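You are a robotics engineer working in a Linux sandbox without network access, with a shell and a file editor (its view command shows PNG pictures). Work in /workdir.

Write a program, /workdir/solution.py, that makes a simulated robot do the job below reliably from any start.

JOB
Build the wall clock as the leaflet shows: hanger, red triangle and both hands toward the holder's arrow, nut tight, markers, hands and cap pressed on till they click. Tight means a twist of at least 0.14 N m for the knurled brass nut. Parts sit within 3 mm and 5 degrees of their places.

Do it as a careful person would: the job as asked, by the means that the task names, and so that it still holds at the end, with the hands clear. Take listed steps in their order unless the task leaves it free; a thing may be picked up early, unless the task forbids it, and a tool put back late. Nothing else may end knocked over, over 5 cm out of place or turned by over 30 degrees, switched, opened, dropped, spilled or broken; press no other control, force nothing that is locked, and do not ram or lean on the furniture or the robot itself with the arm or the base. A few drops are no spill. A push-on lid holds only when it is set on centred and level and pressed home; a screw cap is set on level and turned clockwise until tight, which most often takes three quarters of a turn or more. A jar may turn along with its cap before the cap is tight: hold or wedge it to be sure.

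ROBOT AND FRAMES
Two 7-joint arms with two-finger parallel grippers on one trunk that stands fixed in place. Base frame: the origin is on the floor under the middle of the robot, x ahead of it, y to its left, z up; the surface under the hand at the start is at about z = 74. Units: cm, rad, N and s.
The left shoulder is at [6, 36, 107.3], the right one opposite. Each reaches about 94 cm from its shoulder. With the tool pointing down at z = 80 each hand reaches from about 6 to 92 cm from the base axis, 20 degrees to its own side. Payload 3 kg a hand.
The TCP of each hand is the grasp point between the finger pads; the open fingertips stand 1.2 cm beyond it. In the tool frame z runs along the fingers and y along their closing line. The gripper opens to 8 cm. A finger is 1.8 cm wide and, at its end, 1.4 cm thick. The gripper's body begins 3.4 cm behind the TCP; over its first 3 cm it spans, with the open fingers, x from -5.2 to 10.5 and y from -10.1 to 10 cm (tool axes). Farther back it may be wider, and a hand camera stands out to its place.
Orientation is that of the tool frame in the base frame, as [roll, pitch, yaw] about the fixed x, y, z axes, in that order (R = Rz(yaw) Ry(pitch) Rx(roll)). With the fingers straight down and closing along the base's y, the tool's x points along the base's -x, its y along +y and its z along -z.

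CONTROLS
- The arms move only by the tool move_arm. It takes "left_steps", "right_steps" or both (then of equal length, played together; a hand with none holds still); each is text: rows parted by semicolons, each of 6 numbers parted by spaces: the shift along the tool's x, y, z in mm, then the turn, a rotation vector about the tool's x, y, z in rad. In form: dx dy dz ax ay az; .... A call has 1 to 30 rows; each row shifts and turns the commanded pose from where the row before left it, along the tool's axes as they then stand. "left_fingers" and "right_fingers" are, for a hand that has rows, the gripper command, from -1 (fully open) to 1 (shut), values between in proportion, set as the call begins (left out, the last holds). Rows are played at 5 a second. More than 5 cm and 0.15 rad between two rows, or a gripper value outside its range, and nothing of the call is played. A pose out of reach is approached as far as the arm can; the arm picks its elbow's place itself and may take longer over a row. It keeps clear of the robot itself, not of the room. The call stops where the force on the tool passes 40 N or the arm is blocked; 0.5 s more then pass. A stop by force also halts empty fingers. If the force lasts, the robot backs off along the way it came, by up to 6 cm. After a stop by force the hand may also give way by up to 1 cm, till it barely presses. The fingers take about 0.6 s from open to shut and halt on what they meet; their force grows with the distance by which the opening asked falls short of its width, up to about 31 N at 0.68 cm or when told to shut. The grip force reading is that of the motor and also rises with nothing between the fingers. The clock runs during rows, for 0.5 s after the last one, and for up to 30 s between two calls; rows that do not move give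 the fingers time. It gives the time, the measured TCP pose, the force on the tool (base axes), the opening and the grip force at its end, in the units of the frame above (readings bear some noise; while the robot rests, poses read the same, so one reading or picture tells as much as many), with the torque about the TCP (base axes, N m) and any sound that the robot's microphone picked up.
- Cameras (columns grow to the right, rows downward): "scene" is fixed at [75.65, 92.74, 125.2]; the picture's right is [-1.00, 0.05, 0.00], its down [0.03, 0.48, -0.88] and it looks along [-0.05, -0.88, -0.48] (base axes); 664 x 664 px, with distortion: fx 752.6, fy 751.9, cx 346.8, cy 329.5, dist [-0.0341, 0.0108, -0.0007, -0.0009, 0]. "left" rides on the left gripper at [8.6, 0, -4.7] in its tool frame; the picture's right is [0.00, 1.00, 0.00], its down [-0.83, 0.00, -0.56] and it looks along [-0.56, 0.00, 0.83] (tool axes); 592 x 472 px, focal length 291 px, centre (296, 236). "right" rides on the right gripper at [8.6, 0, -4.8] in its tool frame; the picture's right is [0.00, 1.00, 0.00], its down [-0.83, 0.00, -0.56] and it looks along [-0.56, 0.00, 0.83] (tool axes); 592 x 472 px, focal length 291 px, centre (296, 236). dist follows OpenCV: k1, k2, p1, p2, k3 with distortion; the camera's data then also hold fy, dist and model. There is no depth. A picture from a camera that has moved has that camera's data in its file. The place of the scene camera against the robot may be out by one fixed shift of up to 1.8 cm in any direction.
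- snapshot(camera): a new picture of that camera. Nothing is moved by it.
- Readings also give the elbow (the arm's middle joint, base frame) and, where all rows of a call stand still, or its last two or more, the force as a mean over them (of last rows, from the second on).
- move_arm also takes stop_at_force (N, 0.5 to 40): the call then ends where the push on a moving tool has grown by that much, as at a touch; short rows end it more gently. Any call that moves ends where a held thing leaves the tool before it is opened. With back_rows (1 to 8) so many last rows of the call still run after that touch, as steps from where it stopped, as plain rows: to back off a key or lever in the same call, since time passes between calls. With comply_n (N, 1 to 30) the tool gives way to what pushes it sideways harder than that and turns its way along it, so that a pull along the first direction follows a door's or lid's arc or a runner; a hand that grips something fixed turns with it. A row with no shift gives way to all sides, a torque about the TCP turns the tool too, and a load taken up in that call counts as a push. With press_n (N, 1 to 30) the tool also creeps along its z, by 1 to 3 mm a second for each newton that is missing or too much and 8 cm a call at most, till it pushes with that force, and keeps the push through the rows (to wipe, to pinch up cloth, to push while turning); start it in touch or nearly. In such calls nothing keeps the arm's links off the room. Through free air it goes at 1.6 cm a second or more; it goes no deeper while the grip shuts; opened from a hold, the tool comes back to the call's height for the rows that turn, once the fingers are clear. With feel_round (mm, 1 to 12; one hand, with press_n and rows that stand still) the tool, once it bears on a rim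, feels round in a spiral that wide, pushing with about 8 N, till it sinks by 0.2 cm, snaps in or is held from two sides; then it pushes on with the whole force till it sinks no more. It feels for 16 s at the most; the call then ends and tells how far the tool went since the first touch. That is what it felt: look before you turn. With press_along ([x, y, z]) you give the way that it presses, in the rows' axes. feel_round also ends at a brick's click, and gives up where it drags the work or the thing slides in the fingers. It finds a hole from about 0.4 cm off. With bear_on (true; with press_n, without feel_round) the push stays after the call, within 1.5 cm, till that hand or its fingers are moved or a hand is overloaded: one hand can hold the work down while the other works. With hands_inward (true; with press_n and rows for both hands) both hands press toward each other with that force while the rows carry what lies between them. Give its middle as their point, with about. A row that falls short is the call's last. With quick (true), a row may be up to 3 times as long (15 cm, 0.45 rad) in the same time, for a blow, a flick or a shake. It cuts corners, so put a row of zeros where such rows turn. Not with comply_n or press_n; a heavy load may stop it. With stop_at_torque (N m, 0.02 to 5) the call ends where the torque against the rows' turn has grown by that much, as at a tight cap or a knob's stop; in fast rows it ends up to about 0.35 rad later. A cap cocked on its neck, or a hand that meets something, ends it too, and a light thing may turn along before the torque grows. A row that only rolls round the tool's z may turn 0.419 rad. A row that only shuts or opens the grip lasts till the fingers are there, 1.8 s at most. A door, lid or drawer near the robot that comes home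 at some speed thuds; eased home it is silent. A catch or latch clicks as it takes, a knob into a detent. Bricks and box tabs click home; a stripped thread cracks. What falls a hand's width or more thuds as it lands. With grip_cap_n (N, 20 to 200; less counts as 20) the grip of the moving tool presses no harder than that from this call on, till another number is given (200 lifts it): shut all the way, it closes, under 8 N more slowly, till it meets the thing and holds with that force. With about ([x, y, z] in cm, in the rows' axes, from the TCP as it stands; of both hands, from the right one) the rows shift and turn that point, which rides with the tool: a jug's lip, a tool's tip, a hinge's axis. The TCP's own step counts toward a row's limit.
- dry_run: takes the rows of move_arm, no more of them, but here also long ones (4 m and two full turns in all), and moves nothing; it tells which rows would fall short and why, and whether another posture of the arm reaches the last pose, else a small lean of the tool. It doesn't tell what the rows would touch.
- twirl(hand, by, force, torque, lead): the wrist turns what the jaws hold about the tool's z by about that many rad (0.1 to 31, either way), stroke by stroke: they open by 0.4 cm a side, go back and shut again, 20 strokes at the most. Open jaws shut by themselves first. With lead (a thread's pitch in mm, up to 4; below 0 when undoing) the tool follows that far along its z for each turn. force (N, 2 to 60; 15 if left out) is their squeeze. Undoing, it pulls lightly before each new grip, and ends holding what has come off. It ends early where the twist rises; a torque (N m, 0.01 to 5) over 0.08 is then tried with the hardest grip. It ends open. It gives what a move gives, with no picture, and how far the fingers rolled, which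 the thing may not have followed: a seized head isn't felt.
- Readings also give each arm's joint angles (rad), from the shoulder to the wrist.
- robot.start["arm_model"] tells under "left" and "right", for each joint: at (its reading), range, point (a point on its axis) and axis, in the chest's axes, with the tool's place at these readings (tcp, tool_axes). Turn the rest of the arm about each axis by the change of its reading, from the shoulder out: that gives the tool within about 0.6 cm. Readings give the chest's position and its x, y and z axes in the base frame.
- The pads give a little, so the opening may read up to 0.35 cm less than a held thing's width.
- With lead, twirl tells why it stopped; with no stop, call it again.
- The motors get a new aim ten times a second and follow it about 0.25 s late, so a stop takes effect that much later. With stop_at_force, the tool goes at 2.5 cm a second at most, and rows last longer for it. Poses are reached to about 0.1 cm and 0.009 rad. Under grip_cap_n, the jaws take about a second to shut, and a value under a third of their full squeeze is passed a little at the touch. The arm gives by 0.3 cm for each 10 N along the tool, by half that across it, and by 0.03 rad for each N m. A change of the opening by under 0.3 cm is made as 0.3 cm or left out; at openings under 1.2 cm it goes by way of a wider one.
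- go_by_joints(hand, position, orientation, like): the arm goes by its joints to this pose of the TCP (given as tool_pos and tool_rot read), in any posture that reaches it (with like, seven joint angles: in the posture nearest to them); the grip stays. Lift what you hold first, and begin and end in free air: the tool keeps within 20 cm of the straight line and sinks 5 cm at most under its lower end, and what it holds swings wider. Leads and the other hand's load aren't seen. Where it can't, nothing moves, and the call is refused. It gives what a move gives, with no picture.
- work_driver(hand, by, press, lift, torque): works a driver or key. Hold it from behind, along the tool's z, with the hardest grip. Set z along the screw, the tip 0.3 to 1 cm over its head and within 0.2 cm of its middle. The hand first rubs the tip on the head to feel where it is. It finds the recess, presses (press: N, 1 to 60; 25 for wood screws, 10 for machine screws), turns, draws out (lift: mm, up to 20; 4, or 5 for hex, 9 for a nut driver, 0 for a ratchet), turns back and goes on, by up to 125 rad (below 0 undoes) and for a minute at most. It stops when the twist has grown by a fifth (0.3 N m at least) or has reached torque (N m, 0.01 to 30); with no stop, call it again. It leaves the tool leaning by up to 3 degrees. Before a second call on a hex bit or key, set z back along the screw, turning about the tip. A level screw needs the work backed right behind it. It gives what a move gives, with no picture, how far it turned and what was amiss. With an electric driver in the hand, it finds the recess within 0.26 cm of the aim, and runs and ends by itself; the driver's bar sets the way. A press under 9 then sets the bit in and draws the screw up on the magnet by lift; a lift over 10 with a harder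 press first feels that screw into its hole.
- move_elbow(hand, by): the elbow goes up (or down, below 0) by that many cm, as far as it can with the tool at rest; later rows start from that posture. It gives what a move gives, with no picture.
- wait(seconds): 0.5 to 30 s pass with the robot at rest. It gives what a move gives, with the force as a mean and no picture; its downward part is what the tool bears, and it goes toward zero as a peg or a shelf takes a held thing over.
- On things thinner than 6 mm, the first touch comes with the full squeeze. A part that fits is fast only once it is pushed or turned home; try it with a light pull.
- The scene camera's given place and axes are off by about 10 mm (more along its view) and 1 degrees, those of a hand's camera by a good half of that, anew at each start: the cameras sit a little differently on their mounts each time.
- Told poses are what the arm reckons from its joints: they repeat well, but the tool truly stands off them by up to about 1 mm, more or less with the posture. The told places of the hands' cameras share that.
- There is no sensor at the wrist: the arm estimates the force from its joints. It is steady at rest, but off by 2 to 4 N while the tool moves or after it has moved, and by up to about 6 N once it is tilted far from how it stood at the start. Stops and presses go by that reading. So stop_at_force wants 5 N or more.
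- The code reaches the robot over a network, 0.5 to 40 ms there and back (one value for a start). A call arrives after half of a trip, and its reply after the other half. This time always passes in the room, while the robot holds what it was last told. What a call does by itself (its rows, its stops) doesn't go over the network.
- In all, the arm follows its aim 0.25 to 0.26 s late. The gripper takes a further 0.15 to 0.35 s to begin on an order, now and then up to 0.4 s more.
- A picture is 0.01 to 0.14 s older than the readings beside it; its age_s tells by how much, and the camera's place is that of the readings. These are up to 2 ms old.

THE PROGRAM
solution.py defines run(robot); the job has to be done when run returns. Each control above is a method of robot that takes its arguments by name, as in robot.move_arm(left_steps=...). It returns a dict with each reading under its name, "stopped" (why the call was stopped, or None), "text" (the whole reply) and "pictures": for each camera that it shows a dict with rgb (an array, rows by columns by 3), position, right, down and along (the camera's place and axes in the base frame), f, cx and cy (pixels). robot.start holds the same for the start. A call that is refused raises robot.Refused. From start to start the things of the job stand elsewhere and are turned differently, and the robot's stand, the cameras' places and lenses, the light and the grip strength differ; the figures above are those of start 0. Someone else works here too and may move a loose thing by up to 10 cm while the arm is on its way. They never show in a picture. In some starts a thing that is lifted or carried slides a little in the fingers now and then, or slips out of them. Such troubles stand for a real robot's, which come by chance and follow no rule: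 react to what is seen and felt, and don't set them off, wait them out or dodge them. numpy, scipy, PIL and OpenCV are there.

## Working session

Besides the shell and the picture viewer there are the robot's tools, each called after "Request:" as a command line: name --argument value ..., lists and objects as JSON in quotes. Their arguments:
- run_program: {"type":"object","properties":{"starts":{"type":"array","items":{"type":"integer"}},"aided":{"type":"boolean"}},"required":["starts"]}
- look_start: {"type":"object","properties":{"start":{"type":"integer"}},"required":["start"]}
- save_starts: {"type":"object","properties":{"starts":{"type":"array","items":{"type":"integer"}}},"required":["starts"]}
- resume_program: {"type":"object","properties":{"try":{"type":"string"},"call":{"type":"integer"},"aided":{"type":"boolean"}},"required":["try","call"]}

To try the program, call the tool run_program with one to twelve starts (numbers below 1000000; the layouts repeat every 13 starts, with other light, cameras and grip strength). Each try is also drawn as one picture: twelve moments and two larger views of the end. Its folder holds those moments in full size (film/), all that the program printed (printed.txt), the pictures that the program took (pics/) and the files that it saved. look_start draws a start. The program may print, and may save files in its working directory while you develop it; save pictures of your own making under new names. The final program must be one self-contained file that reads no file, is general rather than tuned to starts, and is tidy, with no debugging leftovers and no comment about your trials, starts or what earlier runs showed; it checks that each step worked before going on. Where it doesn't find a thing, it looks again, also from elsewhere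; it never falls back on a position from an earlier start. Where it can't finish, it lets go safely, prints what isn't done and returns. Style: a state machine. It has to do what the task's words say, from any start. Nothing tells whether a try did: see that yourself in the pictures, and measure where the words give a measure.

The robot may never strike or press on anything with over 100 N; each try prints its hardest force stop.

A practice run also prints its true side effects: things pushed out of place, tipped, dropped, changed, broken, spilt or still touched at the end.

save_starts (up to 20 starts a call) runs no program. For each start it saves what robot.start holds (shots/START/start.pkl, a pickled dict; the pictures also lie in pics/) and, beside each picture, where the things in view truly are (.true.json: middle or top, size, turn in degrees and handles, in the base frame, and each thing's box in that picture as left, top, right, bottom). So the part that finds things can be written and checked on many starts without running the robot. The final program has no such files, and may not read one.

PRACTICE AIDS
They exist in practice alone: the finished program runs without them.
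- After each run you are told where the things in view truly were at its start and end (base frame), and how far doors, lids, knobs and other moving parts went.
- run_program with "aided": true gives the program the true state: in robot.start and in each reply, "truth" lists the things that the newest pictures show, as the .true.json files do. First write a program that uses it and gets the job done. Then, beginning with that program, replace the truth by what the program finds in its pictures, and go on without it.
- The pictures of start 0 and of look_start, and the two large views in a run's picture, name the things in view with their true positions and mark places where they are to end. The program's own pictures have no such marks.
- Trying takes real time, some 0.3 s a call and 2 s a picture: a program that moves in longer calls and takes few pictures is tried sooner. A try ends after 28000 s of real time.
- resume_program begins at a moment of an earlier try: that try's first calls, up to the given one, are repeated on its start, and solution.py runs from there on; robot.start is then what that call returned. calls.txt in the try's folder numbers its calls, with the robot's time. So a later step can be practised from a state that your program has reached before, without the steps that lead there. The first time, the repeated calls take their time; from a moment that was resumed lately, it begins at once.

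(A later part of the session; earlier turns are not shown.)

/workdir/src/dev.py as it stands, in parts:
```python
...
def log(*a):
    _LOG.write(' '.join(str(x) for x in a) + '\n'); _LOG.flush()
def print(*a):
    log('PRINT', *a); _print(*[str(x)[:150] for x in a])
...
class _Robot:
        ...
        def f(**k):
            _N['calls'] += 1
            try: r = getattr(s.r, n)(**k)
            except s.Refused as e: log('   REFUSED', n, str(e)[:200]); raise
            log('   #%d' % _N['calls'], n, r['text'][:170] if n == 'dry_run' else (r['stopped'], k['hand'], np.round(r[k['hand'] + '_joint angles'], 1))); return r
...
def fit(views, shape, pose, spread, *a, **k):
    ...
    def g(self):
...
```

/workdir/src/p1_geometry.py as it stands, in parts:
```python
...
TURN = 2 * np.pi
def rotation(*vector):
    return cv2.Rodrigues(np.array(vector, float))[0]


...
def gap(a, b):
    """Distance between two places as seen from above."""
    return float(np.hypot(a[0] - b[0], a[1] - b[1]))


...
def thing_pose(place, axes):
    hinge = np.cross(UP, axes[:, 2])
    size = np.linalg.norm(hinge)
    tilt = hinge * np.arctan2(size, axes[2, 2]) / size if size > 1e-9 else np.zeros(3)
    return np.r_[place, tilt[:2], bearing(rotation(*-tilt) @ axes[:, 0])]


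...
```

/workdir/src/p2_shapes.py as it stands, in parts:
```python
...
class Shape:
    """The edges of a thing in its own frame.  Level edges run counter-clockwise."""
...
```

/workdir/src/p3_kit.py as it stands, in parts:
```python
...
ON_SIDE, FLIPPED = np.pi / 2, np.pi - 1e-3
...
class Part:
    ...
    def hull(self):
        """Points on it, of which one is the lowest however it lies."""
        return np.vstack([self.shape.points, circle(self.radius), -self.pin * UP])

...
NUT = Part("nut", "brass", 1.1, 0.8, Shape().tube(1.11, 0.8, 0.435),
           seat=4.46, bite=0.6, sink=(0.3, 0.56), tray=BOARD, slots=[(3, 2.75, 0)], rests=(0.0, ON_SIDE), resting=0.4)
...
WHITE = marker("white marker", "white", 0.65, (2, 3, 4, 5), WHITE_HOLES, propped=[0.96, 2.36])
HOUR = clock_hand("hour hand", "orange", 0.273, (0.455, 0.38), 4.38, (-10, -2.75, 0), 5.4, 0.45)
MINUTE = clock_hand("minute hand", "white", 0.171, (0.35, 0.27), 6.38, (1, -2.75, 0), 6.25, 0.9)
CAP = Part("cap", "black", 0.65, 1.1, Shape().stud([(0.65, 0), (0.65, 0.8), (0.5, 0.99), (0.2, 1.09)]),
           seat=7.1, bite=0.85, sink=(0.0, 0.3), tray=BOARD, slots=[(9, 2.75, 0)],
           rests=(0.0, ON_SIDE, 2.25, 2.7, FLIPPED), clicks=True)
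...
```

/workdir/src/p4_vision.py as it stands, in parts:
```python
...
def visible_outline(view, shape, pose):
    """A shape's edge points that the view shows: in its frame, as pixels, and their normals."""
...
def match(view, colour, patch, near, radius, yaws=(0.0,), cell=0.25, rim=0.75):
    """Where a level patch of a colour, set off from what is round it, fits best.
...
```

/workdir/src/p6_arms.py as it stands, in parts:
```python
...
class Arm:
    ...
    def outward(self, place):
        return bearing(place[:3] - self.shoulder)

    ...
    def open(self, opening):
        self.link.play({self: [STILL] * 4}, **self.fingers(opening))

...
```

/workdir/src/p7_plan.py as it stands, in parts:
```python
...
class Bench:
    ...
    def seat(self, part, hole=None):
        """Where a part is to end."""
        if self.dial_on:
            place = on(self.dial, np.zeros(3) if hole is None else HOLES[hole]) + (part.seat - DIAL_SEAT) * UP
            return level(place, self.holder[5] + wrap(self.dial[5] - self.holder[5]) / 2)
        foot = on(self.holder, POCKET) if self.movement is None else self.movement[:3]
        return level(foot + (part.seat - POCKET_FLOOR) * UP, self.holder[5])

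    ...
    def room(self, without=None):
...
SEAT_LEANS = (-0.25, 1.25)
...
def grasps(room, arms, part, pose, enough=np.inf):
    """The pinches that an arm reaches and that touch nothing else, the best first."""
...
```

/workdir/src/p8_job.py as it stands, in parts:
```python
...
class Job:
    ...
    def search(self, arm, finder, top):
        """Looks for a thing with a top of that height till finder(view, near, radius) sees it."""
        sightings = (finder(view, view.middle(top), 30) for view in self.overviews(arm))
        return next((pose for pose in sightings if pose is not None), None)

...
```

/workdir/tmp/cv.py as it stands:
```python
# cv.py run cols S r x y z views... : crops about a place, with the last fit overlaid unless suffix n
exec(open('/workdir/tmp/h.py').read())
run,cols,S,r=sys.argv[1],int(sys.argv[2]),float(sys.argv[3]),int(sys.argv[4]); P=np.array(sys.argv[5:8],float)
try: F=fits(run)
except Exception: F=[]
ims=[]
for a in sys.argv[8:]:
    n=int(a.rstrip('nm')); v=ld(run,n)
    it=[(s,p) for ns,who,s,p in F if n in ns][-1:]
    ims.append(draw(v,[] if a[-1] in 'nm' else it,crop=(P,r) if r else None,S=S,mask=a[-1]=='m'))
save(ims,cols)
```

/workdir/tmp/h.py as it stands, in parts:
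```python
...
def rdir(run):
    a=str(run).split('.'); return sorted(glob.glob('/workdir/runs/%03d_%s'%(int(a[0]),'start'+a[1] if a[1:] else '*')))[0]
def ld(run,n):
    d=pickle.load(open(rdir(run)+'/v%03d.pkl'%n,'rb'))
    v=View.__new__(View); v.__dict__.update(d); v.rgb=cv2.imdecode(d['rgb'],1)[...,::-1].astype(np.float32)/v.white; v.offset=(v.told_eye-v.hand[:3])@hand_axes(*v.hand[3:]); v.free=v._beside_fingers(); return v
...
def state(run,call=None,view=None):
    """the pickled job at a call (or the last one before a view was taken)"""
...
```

View /workdir/tmp/a.png

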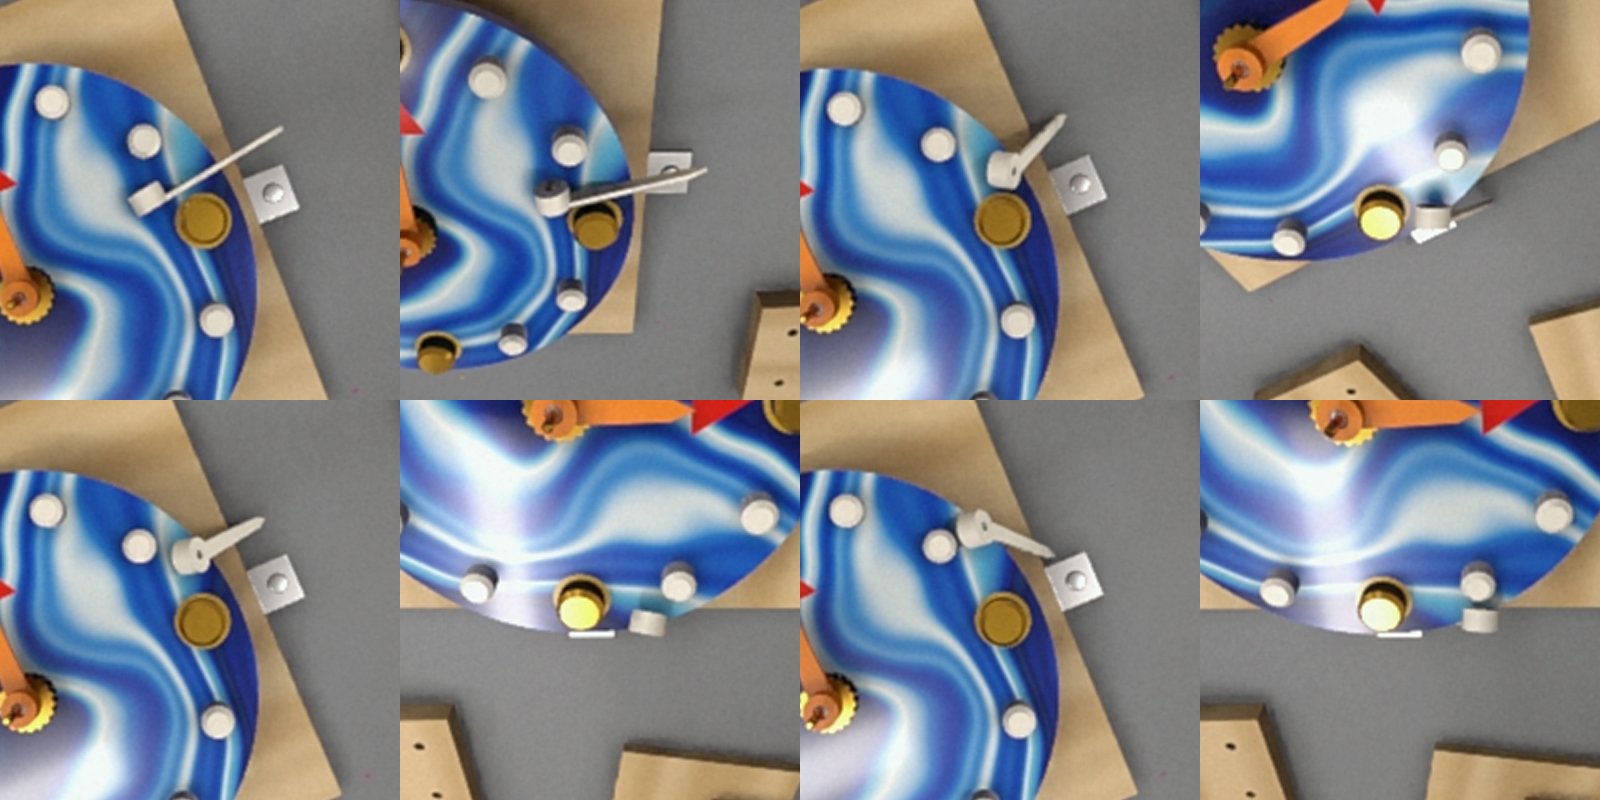

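```bash
cd /workdir && sed -n 2828,2950p runs/043_start22/log.txt | grep -v "^      err\|dry_run\|SCAN measure" | cut -c1-185; python tmp/cv.py 43.22 4 2 100 73 15 7 391 392 393 394 395n 396n 399 400n
```

```text
   #1522 l 19 [59.02 66.   23.99] F [-0.1 -0.3  0.6] tz -0.12 op 8.0 0.0
   GRASP right [  77.06    5.85    5.68 -104.32  -24.06   -1.14] lean after 0.63 w 1.4 2.7 [0. 0. 2.] cpu 0.5
STATE pick_part minute hand call 1523 t 2995.0
   #1524 r 23 [76.96  5.81 10.48] F [-0.5 -1.3 -3.2] tz -0.06 op 2.74 0.0 right=0.32
   LOOK v389 right [  77.01    5.86   10.49 -104.34  -23.89   -1.01]
   FIT pick_part [389] [ 77.39   7.05   4.9   58.56 -13.79 159.59] d [ 0.02 -0.1   0.02  0.    0.   -0.96] 0.65 T marker [77.2, 8.3, 78.5] -70.0 0
   SCAN pick_part [389] [ 77.43   7.08   4.88  58.56 -13.79 160.55] 0.26 T marker [77.2, 8.3, 78.5] -70.0 0
   #1526 r 4 [77.06  5.71  7.67] F [-1.8 -0.5  0.6] tz 0.02 op 2.74 0.0
   LOOK v390 right [  77.11    5.76    7.68 -104.22  -23.89   -1.01]
   FIT pick_part [389, 390] [ 77.39   7.02   4.91  58.56 -13.79 159.23] d [-0.04 -0.06  0.03  0.    0.   -1.32] 0.63 T marker [77.2, 8.3, 78.5] -70.0 0
   #1528 r 5 [77.1   5.67  6.17] F [-1.1  0.7 -0.8] tz -0.1 op 2.74 0.0 stop_at_force=12
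   #1529 r 5 [77.05  5.66  5.79] F [-0.4  0.4  3. ] tz 0.05 op 2.74 0.3 stop_at_force=5
   #1530 r 8 [77.02  5.66  5.78] F [-1.   0.6  1.9] tz 0.05 op 1.27 23.3 grip_cap_n=200 right=1.0
   #1531 r 4 [77.02  5.66  7.68] F [-0.1 -1.7 -1.3] tz 0.0 op 1.27 23.0
STATE carry_part minute hand call 1531 t 3009.6
   #1533 r 29 [72.97 14.83 11.24] F [ 0.4  0.3 -2.1] tz 0.02 op 1.27 22.7
   LOOK v391 right [  73.02   14.88   11.25 -263.63   35.92   -0.21]
   MEAS [391] [72.96 14.93  9.65 -0.12  0.1  -0.72] d [-0.06 -0.05  0.    0.    0.   -1.07] 0.66 T spacer [73.0, 15.0, 77.1] -75.0 0
   FIT sight [391] [73.1  15.02  4.38  0.1  -0.08  1.9 ] d [ 0.03  0.    0.08  0.1  -0.08  1.76] 0.85 T dial [73.1, 15.0, 77.8] -88.0 0
   #1535 r 4 [73.07 14.96  9.8 ] F [-0.6 -0.3 -1.9] tz -0.04 op 1.27 22.8
   LOOK v392 right [  73.12   15.01    9.81 -262.02   36.1    -0.49]
   MEAS [392] [73.06 15.05  8.21  0.08 -0.11  1.01] d [-0.01 -0.01  0.    0.    0.    0.29] 0.74 T dial [73.1, 15.0, 77.8] -88.0 0
   FIT sight [392] [73.09 15.01  4.38  0.09 -0.09  1.87] d [-0.01 -0.    0.08  0.09 -0.09 -0.03] 0.88 T dial [73.1, 15.0, 77.8] -88.0 0
   #1537 r 3 [73.14 14.96  9.53] F [-0.3 -0.4 -2.6] tz -0.07 op 1.27 22.3
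STATE fit_part minute hand call 1537 t 3019.0
   #1538 r 15 [73.19 14.93  9.3 ] F [-0.3 -0.4 -2.5] tz -0.04 op 1.24 23.1 stop_at_force=6 STOP stopped in row 6 (right hand): the force on the tool changed by as much as was asked; the
   #1539 r 3 [73.02 15.04  7.88] F [-0.7  0.1 -1.4] tz -0.01 op 1.24 22.7 press_n=8 feel_round=2.5 STOP stopped in row 3 (right hand): it sank and bears again, or is held from two sides
   LOOK v393 right [  73.07   15.09    7.89 -262.48   36.21    0.38]
   MEAS [393] [72.99 15.1   6.29  0.1   0.61 -0.1 ] d [ 0.   -0.03  0.    0.    0.   -1.17] 0.64 T spacer [73.0, 15.1, 77.1] -76.0 0
   #1541 r 3 [73.07 15.03  7.87] F [-3.7 -1.8  5. ] tz 0.0 op 1.24 22.9
   #1542 r 3 [73.14 15.04  7.89] F [-5.2 -2.5  7.8] tz 0.02 op 1.24 23.0
   #1543 r 3 [73.14 15.04  7.89] F [-6.6 -4.5  9.7] tz 0.01 op 1.24 22.3
   #1544 r 3 [73.15 15.05  7.88] F [-8.5 -5.5 12.8] tz 0.02 op 1.24 22.8
   #1545 r 3 [73.15 15.05  7.88] F [-5.8 -3.1 13.7] tz 0.01 op 1.24 23.6
   #1546 r 3 [73.15 15.05  7.88] F [-8.1 -4.6 16.8] tz 0.02 op 1.24 23.2
   #1547 r 3 [73.16 15.05  7.87] F [-10.4  -6.   19.9] tz 0.02 op 1.24 22.9
   #1548 r 3 [73.17 15.05  7.86] F [-11.7  -6.8  21.7] tz 0.02 op 1.24 23.1
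   #1549 r 3 [73.18 15.03  7.82] F [-14.1  -8.   24.5] tz 0.0 op 1.27 22.9
   #1550 r 3 [73.18 15.03  7.82] F [-3.4 -1.7  8.8] tz 0.0 op 1.27 22.9
   #1551 r 3 [73.15 15.02  7.83] F [0.3 0.8 2.4] tz 0.0 op 1.27 22.9
   #1552 r 3 [73.06 15.04  7.8 ] F [-0.1 -1.1  0.5] tz -0.01 op 1.27 23.2
   #1553 r 4 [73.03 15.02  7.71] F [-0.3 -0.3 -1.7] tz -0.06 op 2.25 0.1 right=0.43
   #1554 r 4 [73.09 15.03 11.59] F [-0.5 -2.  -2.8] tz -0.11 op 2.25 0.0
STATE check_part minute hand call 1554 t 3042.9
   LOOK v394 right [  73.14   15.08   11.6  -262.43   36.21    0.21]
   FIT sight [394] [73.18 15.06  4.43  0.13 -0.1   0.54] d [ 0.09  0.05  0.13  0.13 -0.1  -1.34] 0.83 T spacer [73.1, 15.1, 77.1] -76.0 0
   SCAN find_on_seat [394] [ 73.12  15.19   6.68   0.     0.   -11.14] 0.50 T spacer [73.1, 15.1, 77.1] -76.0 0
   FIT find_on_seat [394] [ 73.09  15.18   6.68  -1.75   1.33 -10.93] d [-0.03 -0.01  0.   -1.75  1.33  0.21] 0.75 T spacer [73.1, 15.1, 77.1] -76.0 0
PRINT minute hand: the minute hand is not down on its seat
STATE recover minute hand call 1555 t 3042.9
   #1556 r 7 [73.37 12.97 18.38] F [-0.3 -0.5 -3.4] tz -0.07 op 2.25 0.0
STATE find_part minute hand call 1556 t 3045.0
   GRASP right [73.12 15.22  8.2  34.32 17.97 -0.75] lean after 0.35 w 1.4 2.7 [0. 0. 2.] cpu 0.5
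STATE pick_part minute hand call 1557 t 3045.0
   #1558 r 30 [66.9   9.66 14.94] F [-1.   0.1 -1. ] tz -0.24 op 2.67 0.0 right=0.32
   #1559 r 18 [73.05 15.16 13.25] F [-0.7 -0.7 -1. ] tz -0.18 op 2.67 0.1 right=0.32
   LOOK v395 right [73.1  15.21 13.26 34.38 18.11 -0.89]
   FIT pick_part [395] [ 73.24  15.25   6.68  -1.75   1.33 -12.48] d [ 0.15  0.07 -0.    0.    0.   -1.55] 0.60 T spacer [73.1, 15.1, 77.1] -76.0 0
   SCAN pick_part [395] [ 73.21  15.24   6.68  -1.75   1.33 -10.93] 0.42 T spacer [73.1, 15.1, 77.1] -76.0 0
   #1561 r 5 [73.18 15.25 10.18] F [-0.7 -0.6 -1.2] tz -0.22 op 2.67 0.1
   LOOK v396 right [73.23 15.3  10.19 34.21 17.88 -0.38]
   FIT pick_part [395, 396] [ 73.25  15.26   6.65  -1.75   1.33 -11.24] d [ 0.04  0.02 -0.03  0.    0.   -0.32] 0.62 T spacer [73.1, 15.1, 77.1] -76.0 0
   #1563 r 7 [73.18 15.26  8.14] F [-0.5 -0.5 -1.3] tz -0.21 op 2.67 0.1 stop_at_force=12
   #1564 r 8 [73.18 15.26  8.15] F [ 0.  -0.7 -1.4] tz -0.2 op 1.24 23.0 grip_cap_n=200 right=1.0
   #1565 r 4 [73.21 15.25 10.13] F [-0.3  0.6 -0.8] tz -0.14 op 1.24 23.2
STATE carry_part minute hand call 1565 t 3064.1
   #1567 r 6 [73.13 15.02 11.27] F [-0.8  0.  -0.9] tz -0.06 op 1.24 23.6
   LOOK v397 right [73.18 15.07 11.28 45.61 20.    0.03]
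   MEAS [397] [73.21 15.14  9.77 -0.02  0.26 -0.52] d [ 0.    0.04  0.    0.    0.   -0.75] 0.68 T dial [73.1, 15.0, 77.8] -90.0 0
   FIT sight [397] [73.12 15.11  4.39  0.1  -0.08  0.43] d [-0.07  0.05  0.09  0.1  -0.08 -0.11] 0.91 T dial [73.1, 15.0, 77.8] -90.0 0
   #1569 r 4 [73.11 14.97  9.66] F [-0.2  1.  -1.5] tz -0.23 op 1.24 23.4
   LOOK v398 right [73.16 15.02  9.67 46.07 20.    0.03]
   MEAS [398] [73.19 15.11  8.16 -0.02  0.26  0.12] d [0.   0.02 0.   0.   0.   0.18] 0.69 T dial [73.1, 15.0, 77.8] -90.0 0
   FIT sight [398] [73.11 15.12  4.35  0.1  -0.08  0.43] d [-0.    0.01  0.05  0.1  -0.08  0.  ] 0.90 T spacer [73.0, 15.1, 77.1] -76.0 0
   #1571 r 3 [72.96 15.    9.55] F [0.  0.1 0.4] tz -0.27 op 1.22 22.6
STATE fit_part minute hand call 1571 t 3069.0
   #1572 r 16 [72.96 14.99  9.55] F [-0.2  0.  -1.1] tz -0.22 op 1.22 23.6 stop_at_force=6 STOP stopped in row 5 (right hand): the force on the tool changed by as much as was asked; the
   #1573 r 3 [73.06 15.03  8.12] F [-1.2  0.   1.2] tz -0.21 op 1.22 23.4 press_n=8 feel_round=2.5 STOP stopped in row 3 (right hand): it sank and bears again, or is held from two sides
   LOOK v399 right [73.11 15.08  8.13 46.58 20.63 -0.09]
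   MEAS [399] [73.14 15.16  6.63  0.36 -0.26  0.31] d [-0.02 -0.02  0.    0.    0.   -0.28] 0.64 T spacer [73.0, 14.9, 77.1] -76.0 0
   #1575 r 3 [73.08 15.05  8.12] F [-3.  -1.6  6.1] tz -0.22 op 1.22 23.5
   #1576 r 3 [73.12 15.08  8.1 ] F [-3.4 -1.7  8.8] tz -0.21 op 1.22 23.2
   #1577 r 3 [73.12 15.08  8.1 ] F [-3.  -0.8  9.9] tz -0.22 op 1.22 22.8
   #1578 r 3 [73.12 15.08  8.1 ] F [-4.4 -1.7 12.8] tz -0.22 op 1.22 23.2
   #1579 r 3 [73.12 15.08  8.1 ] F [-5.2 -2.2 14.3] tz -0.23 op 1.22 23.5
   #1580 r 3 [73.17 15.11  8.07] F [-4.4 -1.5 15.8] tz -0.19 op 1.24 23.3
   #1581 r 3 [73.21 15.15  8.09] F [-4.1 -1.5 16.5] tz -0.11 op 1.22 22.4
   #1582 r 3 [73.21 15.15  8.08] F [-3.4 -2.  19.4] tz -0.1 op 1.22 22.4
   #1583 r 3 [73.21 15.15  8.08] F [-4.2 -2.5 20.8] tz -0.09 op 1.22 23.5
   #1584 r 3 [73.21 15.15  8.07] F [-5.6 -3.5 23.6] tz -0.1 op 1.22 22.6
   #1585 r 3 [73.21 15.16  8.05] F [-7.2 -4.5 26.4] tz -0.09 op 1.22 22.9
   #1586 r 3 [73.21 15.16  8.06] F [-1.  -0.2 13.5] tz -0.1 op 1.22 22.9
   #1587 r 3 [73.21 15.15  8.07] F [1.1 2.5 6.5] tz -0.11 op 1.24 23.2
   #1588 r 3 [73.18 15.12  8.07] F [1.9 2.5 3.7] tz -0.09 op 1.24 23.2
   #1589 r 4 [73.18 15.12  8.07] F [ 0.4  0.4 -1.6] tz -0.1 op 2.35 0.1 right=0.43
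   #1590 r 4 [73.08 15.07 11.52] F [-2.3 -0.5 -0.6] tz -0.27 op 2.35 0.1
STATE check_part minute hand call 1590 t 3093.8
   LOOK v400 right [73.13 15.12 11.53 46.58 20.51 -0.21]
   FIT sight [400] [73.18 15.06  4.38  0.12 -0.11  0.52] d [ 0.07 -0.06  0.08  0.12 -0.11  0.09] 0.87 T spacer [73.1, 15.0, 77.1] -76.0 0
   SCAN find_on_seat [400] [73.06 15.12  6.33  0.    0.   -6.57] 0.42 T spacer [73.1, 15.0, 77.1] -76.0 0
   FIT find_on_seat [400] [73.11 15.1   6.39 -1.91  2.   -6.84] d [ 0.05 -0.02  0.07 -1.91  2.   -0.28] 0.70 T spacer [73.1, 15.0, 77.1] -76.0 0
PRINT minute hand: the minute hand is not down on its seat
STATE recover minute hand call 1591 t 3093.8
PRINT SKIPPED minute hand
```

View /workdir/tmp/a.png

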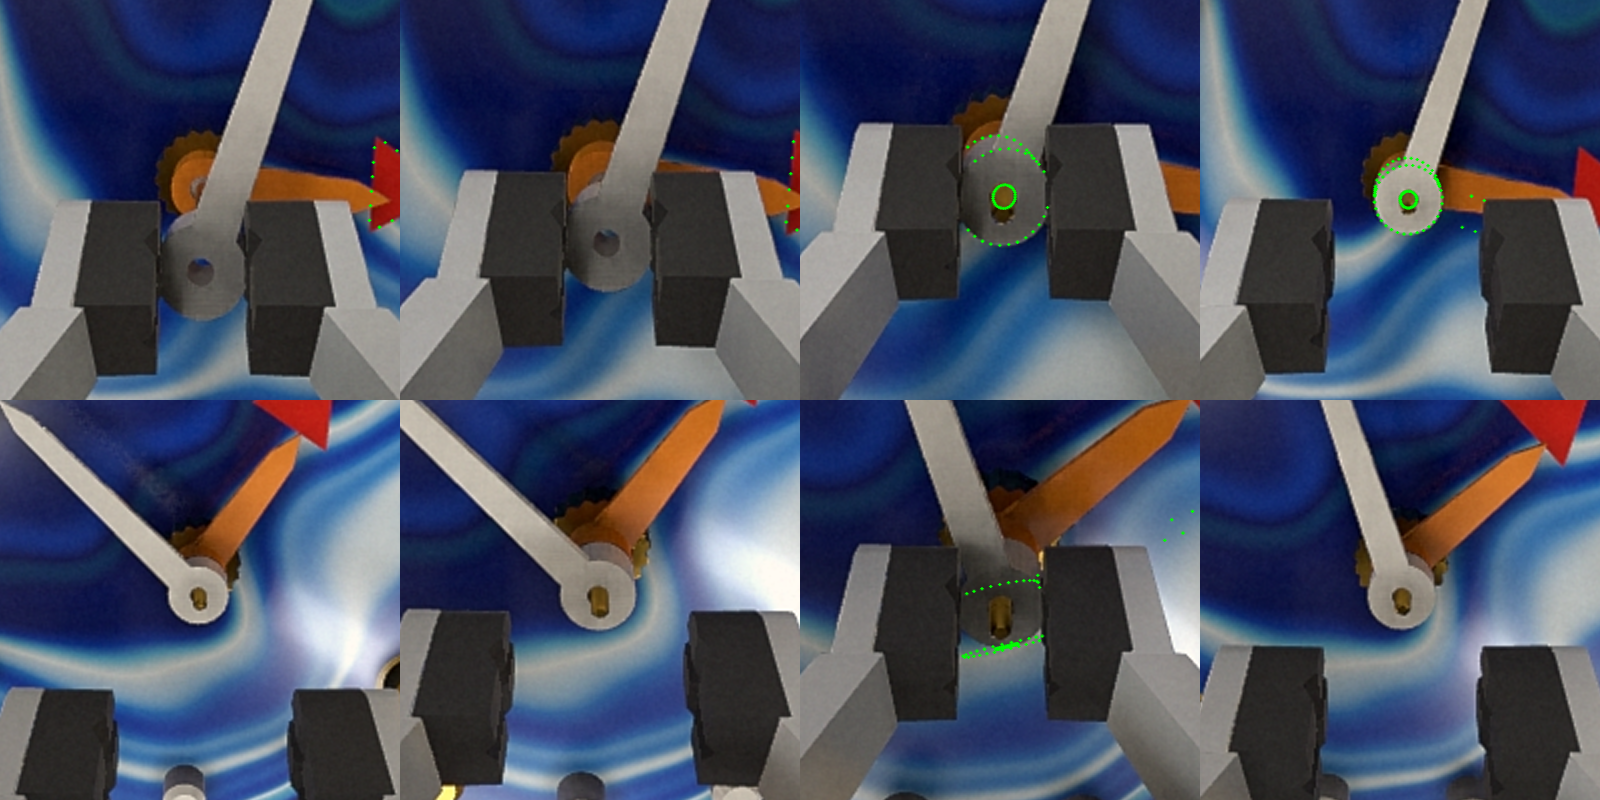

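```bash
cd /workdir && cat > tmp/b1.py <<'E'
exec(open('/workdir/tmp/h.py').read())
import re
def blade_only(part):
    s=Shape(); k=part.shape.points[:,0]>0.9
    s.points,s.tangents,s.normals,s.creases=[getattr(part.shape,n)[k] for n in('points','tangents','normals','creases')]
    return s
for run in ['37.13','37.15','37.20','37.23','37.24','43.22']:
    step=None; out=[]
    for l in open(rdir(run)+'/log.txt'):
        m=re.match(r'STATE (\w+) (.*) call',l)
        if m: st,step=m[1],m[2]
        m=re.search(r'(MEAS|FIT pick_part|FIT find_on_seat|FIT inspect) \[(.*?)\] \[(.*?)\] d \[.*?\] ([\d.]+)',l)
        if m and (step in('hour hand','minute hand') or m[1]=='FIT inspect'):
            part=HOUR if step=='hour hand' else MINUTE
            p=np.array(m[3].split(),float); p[3:]=np.radians(p[3:])
            if float(m[4])<0.58 and st=='find_part': continue
            vs=[ld(run,int(n)) for n in m[2].split(',')]
            sh=blade_only(part); n=sum(len(visible_outline(v,sh,p)[0]) for v in vs)
            s=fit(vs,sh,p,(.02,.02,0,0,0,.005),(1.5,))[1]
            out.append('%s%s:%s %s/%.2f(%d)'%(step[0],st[:2],m[2].split(',')[0],m[4],s,n))
    print(run,' | '.join(out))
E
python tmp/b1.py
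cat > tmp/b2.py <<'E'
exec(open('/workdir/tmp/h.py').read())
job=state('43.22',view=305); b=job.bench; arms=job.arms[::-1]; room=b.room()
for part in (WHITE,NUT,CAP):
  seats={h:b.seat(part,h) for h in part.holes[:1]}
  for place in [(63,-36),(69,-33),(66,39),(75,42)]:
    arm=min(arms,key=lambda a:gap(a.shoulder,place)); row=''
    for th in np.arange(0,TURN,TURN/12):
        axes=rotation(0,0,arm.outward(np.r_[place,0])+arm.sign*th)@rotation(0,ON_SIDE,0)
        pose=thing_pose(np.r_[place,-(part.hull@axes[2]).min()],axes)
        G=grasps(room,arms,part,pose)
        ok=[g for g in G if SEAT_LEANS[0]<g.hold.lean<SEAT_LEANS[1] and abs(g.hold.axes[1,2])<.3]
        row+=' %2d/%3d'%(len(ok),len(G))
    print(part.name[:5],place,row,flush=True)
E
time python tmp/b2.py
```

```text
37.13 hpi:149 0.92/0.92(36) | hpi:149 0.92/0.83(72) | hca:151 0.92/0.94(31) | hca:152 0.90/0.90(31) | hfi:153 0.82/0.90(31) | hch:154 0.85/1.00(36) | mpi:155 0.96/1.00(36) | mpi:155 0.96/1.00(72) | mca:157 0.95/0.97(34) | mca:158 0.92/0.97(34) | mfi:159 0.85/0.88(34) | mch:160 0.94/1.00(36)
37.15 hpi:173 0.94/0.94(36) | hpi:173 0.93/0.93(72) | hca:175 0.92/0.94(31) | hca:176 0.92/0.94(31) | hfi:177 0.82/0.94(31) | hch:178 0.90/1.00(36) | mpi:179 0.94/1.00(36) | mpi:179 0.94/1.00(72) | mca:181 0.94/1.00(34) | mca:182 0.91/0.94(34) | mfi:183 0.83/0.97(34) | mch:184 0.94/1.00(36)
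37.20 hpi:175 0.92/0.94(36) | hpi:175 0.93/0.89(72) | hca:177 0.93/1.00(30) | hca:178 0.96/1.00(30) | hfi:179 0.68/0.87(30) | hch:180 0.94/1.00(36) | mpi:181 0.97/1.00(36) | mpi:181 0.95/1.00(72) | mca:183 0.91/0.97(34) | mca:184 0.90/0.85(34) | mfi:185 0.83/0.88(34) | mch:186 0.93/1.00(36)
37.23 hpi:154 0.92/0.97(36) | hpi:154 0.94/0.97(72) | hca:156 0.92/1.00(30) | hca:157 0.92/0.97(30) | hfi:158 0.69/0.97(30) | hch:159 0.87/0.97(36) | mpi:160 0.94/1.00(36) | mpi:160 0.94/0.99(72) | mca:162 0.83/0.85(33) | mca:163 0.85/0.82(33) | mfi:164 0.89/0.94(33) | mch:165 0.90/1.00(36)
37.24 hpi:150 0.92/0.86(36) | hpi:150 0.90/0.85(72) | hca:152 0.90/0.97(31) | hca:153 0.97/1.00(32) | hfi:154 0.76/0.97(31) | hch:155 0.91/1.00(36) | mpi:156 0.94/1.00(36) | mpi:156 0.95/1.00(72) | mca:158 0.87/0.85(34) | mca:159 0.89/0.85(34) | mfi:160 0.83/0.97(34) | mch:161 0.93/1.00(36)
43.22 hpi:291 0.92/0.83(36) | hpi:291 0.92/0.86(72) | hfi:295 0.99/1.00(72) | hfi:295 0.83/0.53(72) | hpi:297 0.97/1.00(36) | hpi:297 0.96/1.00(72) | hca:299 0.91/1.00(31) | hca:300 0.94/1.00(31) | hfi:301 0.75/0.88(32) | hch:302 0.92/1.00(36) | mpi:303 0.94/1.00(36) | mpi:303 0.95/1.00(72) | mfi:307 0.79/0.92(72) | mpi:309 0.73/0.56(36) | mpi:309 0.74/0.57(56) | mfi:315 0.78/0.53(72) | mfi:319 0.73/0.71(72) | mfi:323 0.62/0.60(72) | mfi:327 0.68/0.42(72) | mfi:331 0.68/0.56(72) | mfi:342 0.71/0.47(72) | mfi:346 0.70/0.61(72) | mfi:350 0.67/1.00(72) | mpi:352 0.69/0.53(36) | mfi:355 0.84/0.94(72) | mfi:357 0.66/0.57(72) | mfi:361 0.60/0.38(72) | mfi:363 0.75/0.99(72) | mfi:363 0.58/0.43(72) | mpi:365 0.75/0.53(36) | mpi:365 0.77/0.66(64) | mfi:371 0.69/0.39(72) | mpi:373 0.66/0.39(36) | mpi:373 0.57/0.29(72) | mfi:379 0.69/0.38(72) | mpi:381 0.64/0.31(36) | mpi:381 0.67/0.32(72) | mfi:387 0.70/0.40(72) | mpi:389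 0.65/0.39(36) | mpi:389 0.63/0.30(71) | mca:391 0.66/0.32(22) | mca:392 0.74/0.43(21) | mfi:393 0.64/0.00(21) | mch:394 0.75/0.00(12) | mpi:395 0.60/0.17(36) | mpi:395 0.62/0.24(72) | mca:397 0.68/0.32(34) | mca:398 0.69/0.32(34) | mfi:399 0.64/0.35(34) | mch:400 0.70/0.42(36)
white (63, -36)  11/181 11/176 11/169 11/176 11/134 11/105 11/181 11/176  5/161  5/169  0/125  3/106
white (69, -33)   8/171 11/160 11/160 11/174 11/128 11/ 99 11/171  5/163  5/160 11/174  0/127  2/100
white (66, 39)  11/ 73  1/ 11  0/  4  0/ 47  0/ 45  0/ 53  0/ 54  0/  4  1/  6 11/ 74  0/ 44  4/ 54
white (75, 42)   5/134  6/156 11/165 11/178 11/130  0/ 68  0/132 11/162 11/168 11/178  0/125  3/ 67
nut (63, -36)  23/321 23/316 23/307 23/324 23/239 23/192 21/312 21/315 11/303  9/316  0/230  6/192
nut (69, -33)  18/306 23/298 23/298 23/310 23/227 21/180 21/306 11/301  9/287 18/300  0/227  5/187
nut (66, 39)  22/152  7/ 68  1/ 56  0/115  0/ 89  0/114  0/128  1/ 63  7/ 67 22/148  0/ 89 10/116
nut (75, 42)   9/243 12/284 19/301 23/321 23/233  0/130  0/239 23/291 22/295 23/331  0/226  9/130
cap (63, -36)  11/181 11/177 11/169 11/176 11/134 11/105 11/181 11/176  5/161  5/169  0/125  3/106
cap (69, -33)   8/171 11/160 11/160 11/174 11/128 11/ 99 11/171  5/163  5/160 11/174  0/127  2/100
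cap (66, 39)  11/ 73  1/ 11  0/  4  0/ 48  0/ 45  0/ 53  0/ 54  0/  4  1/  6 11/ 75  0/ 44  4/ 54
cap (75, 42)   5/134  6/156 11/165 11/178 11/131  0/ 68  0/132 11/162 11/169 11/178  0/125  3/ 67
real	1m38.201s
user	1m38.353s
sys	0m0.040s
```

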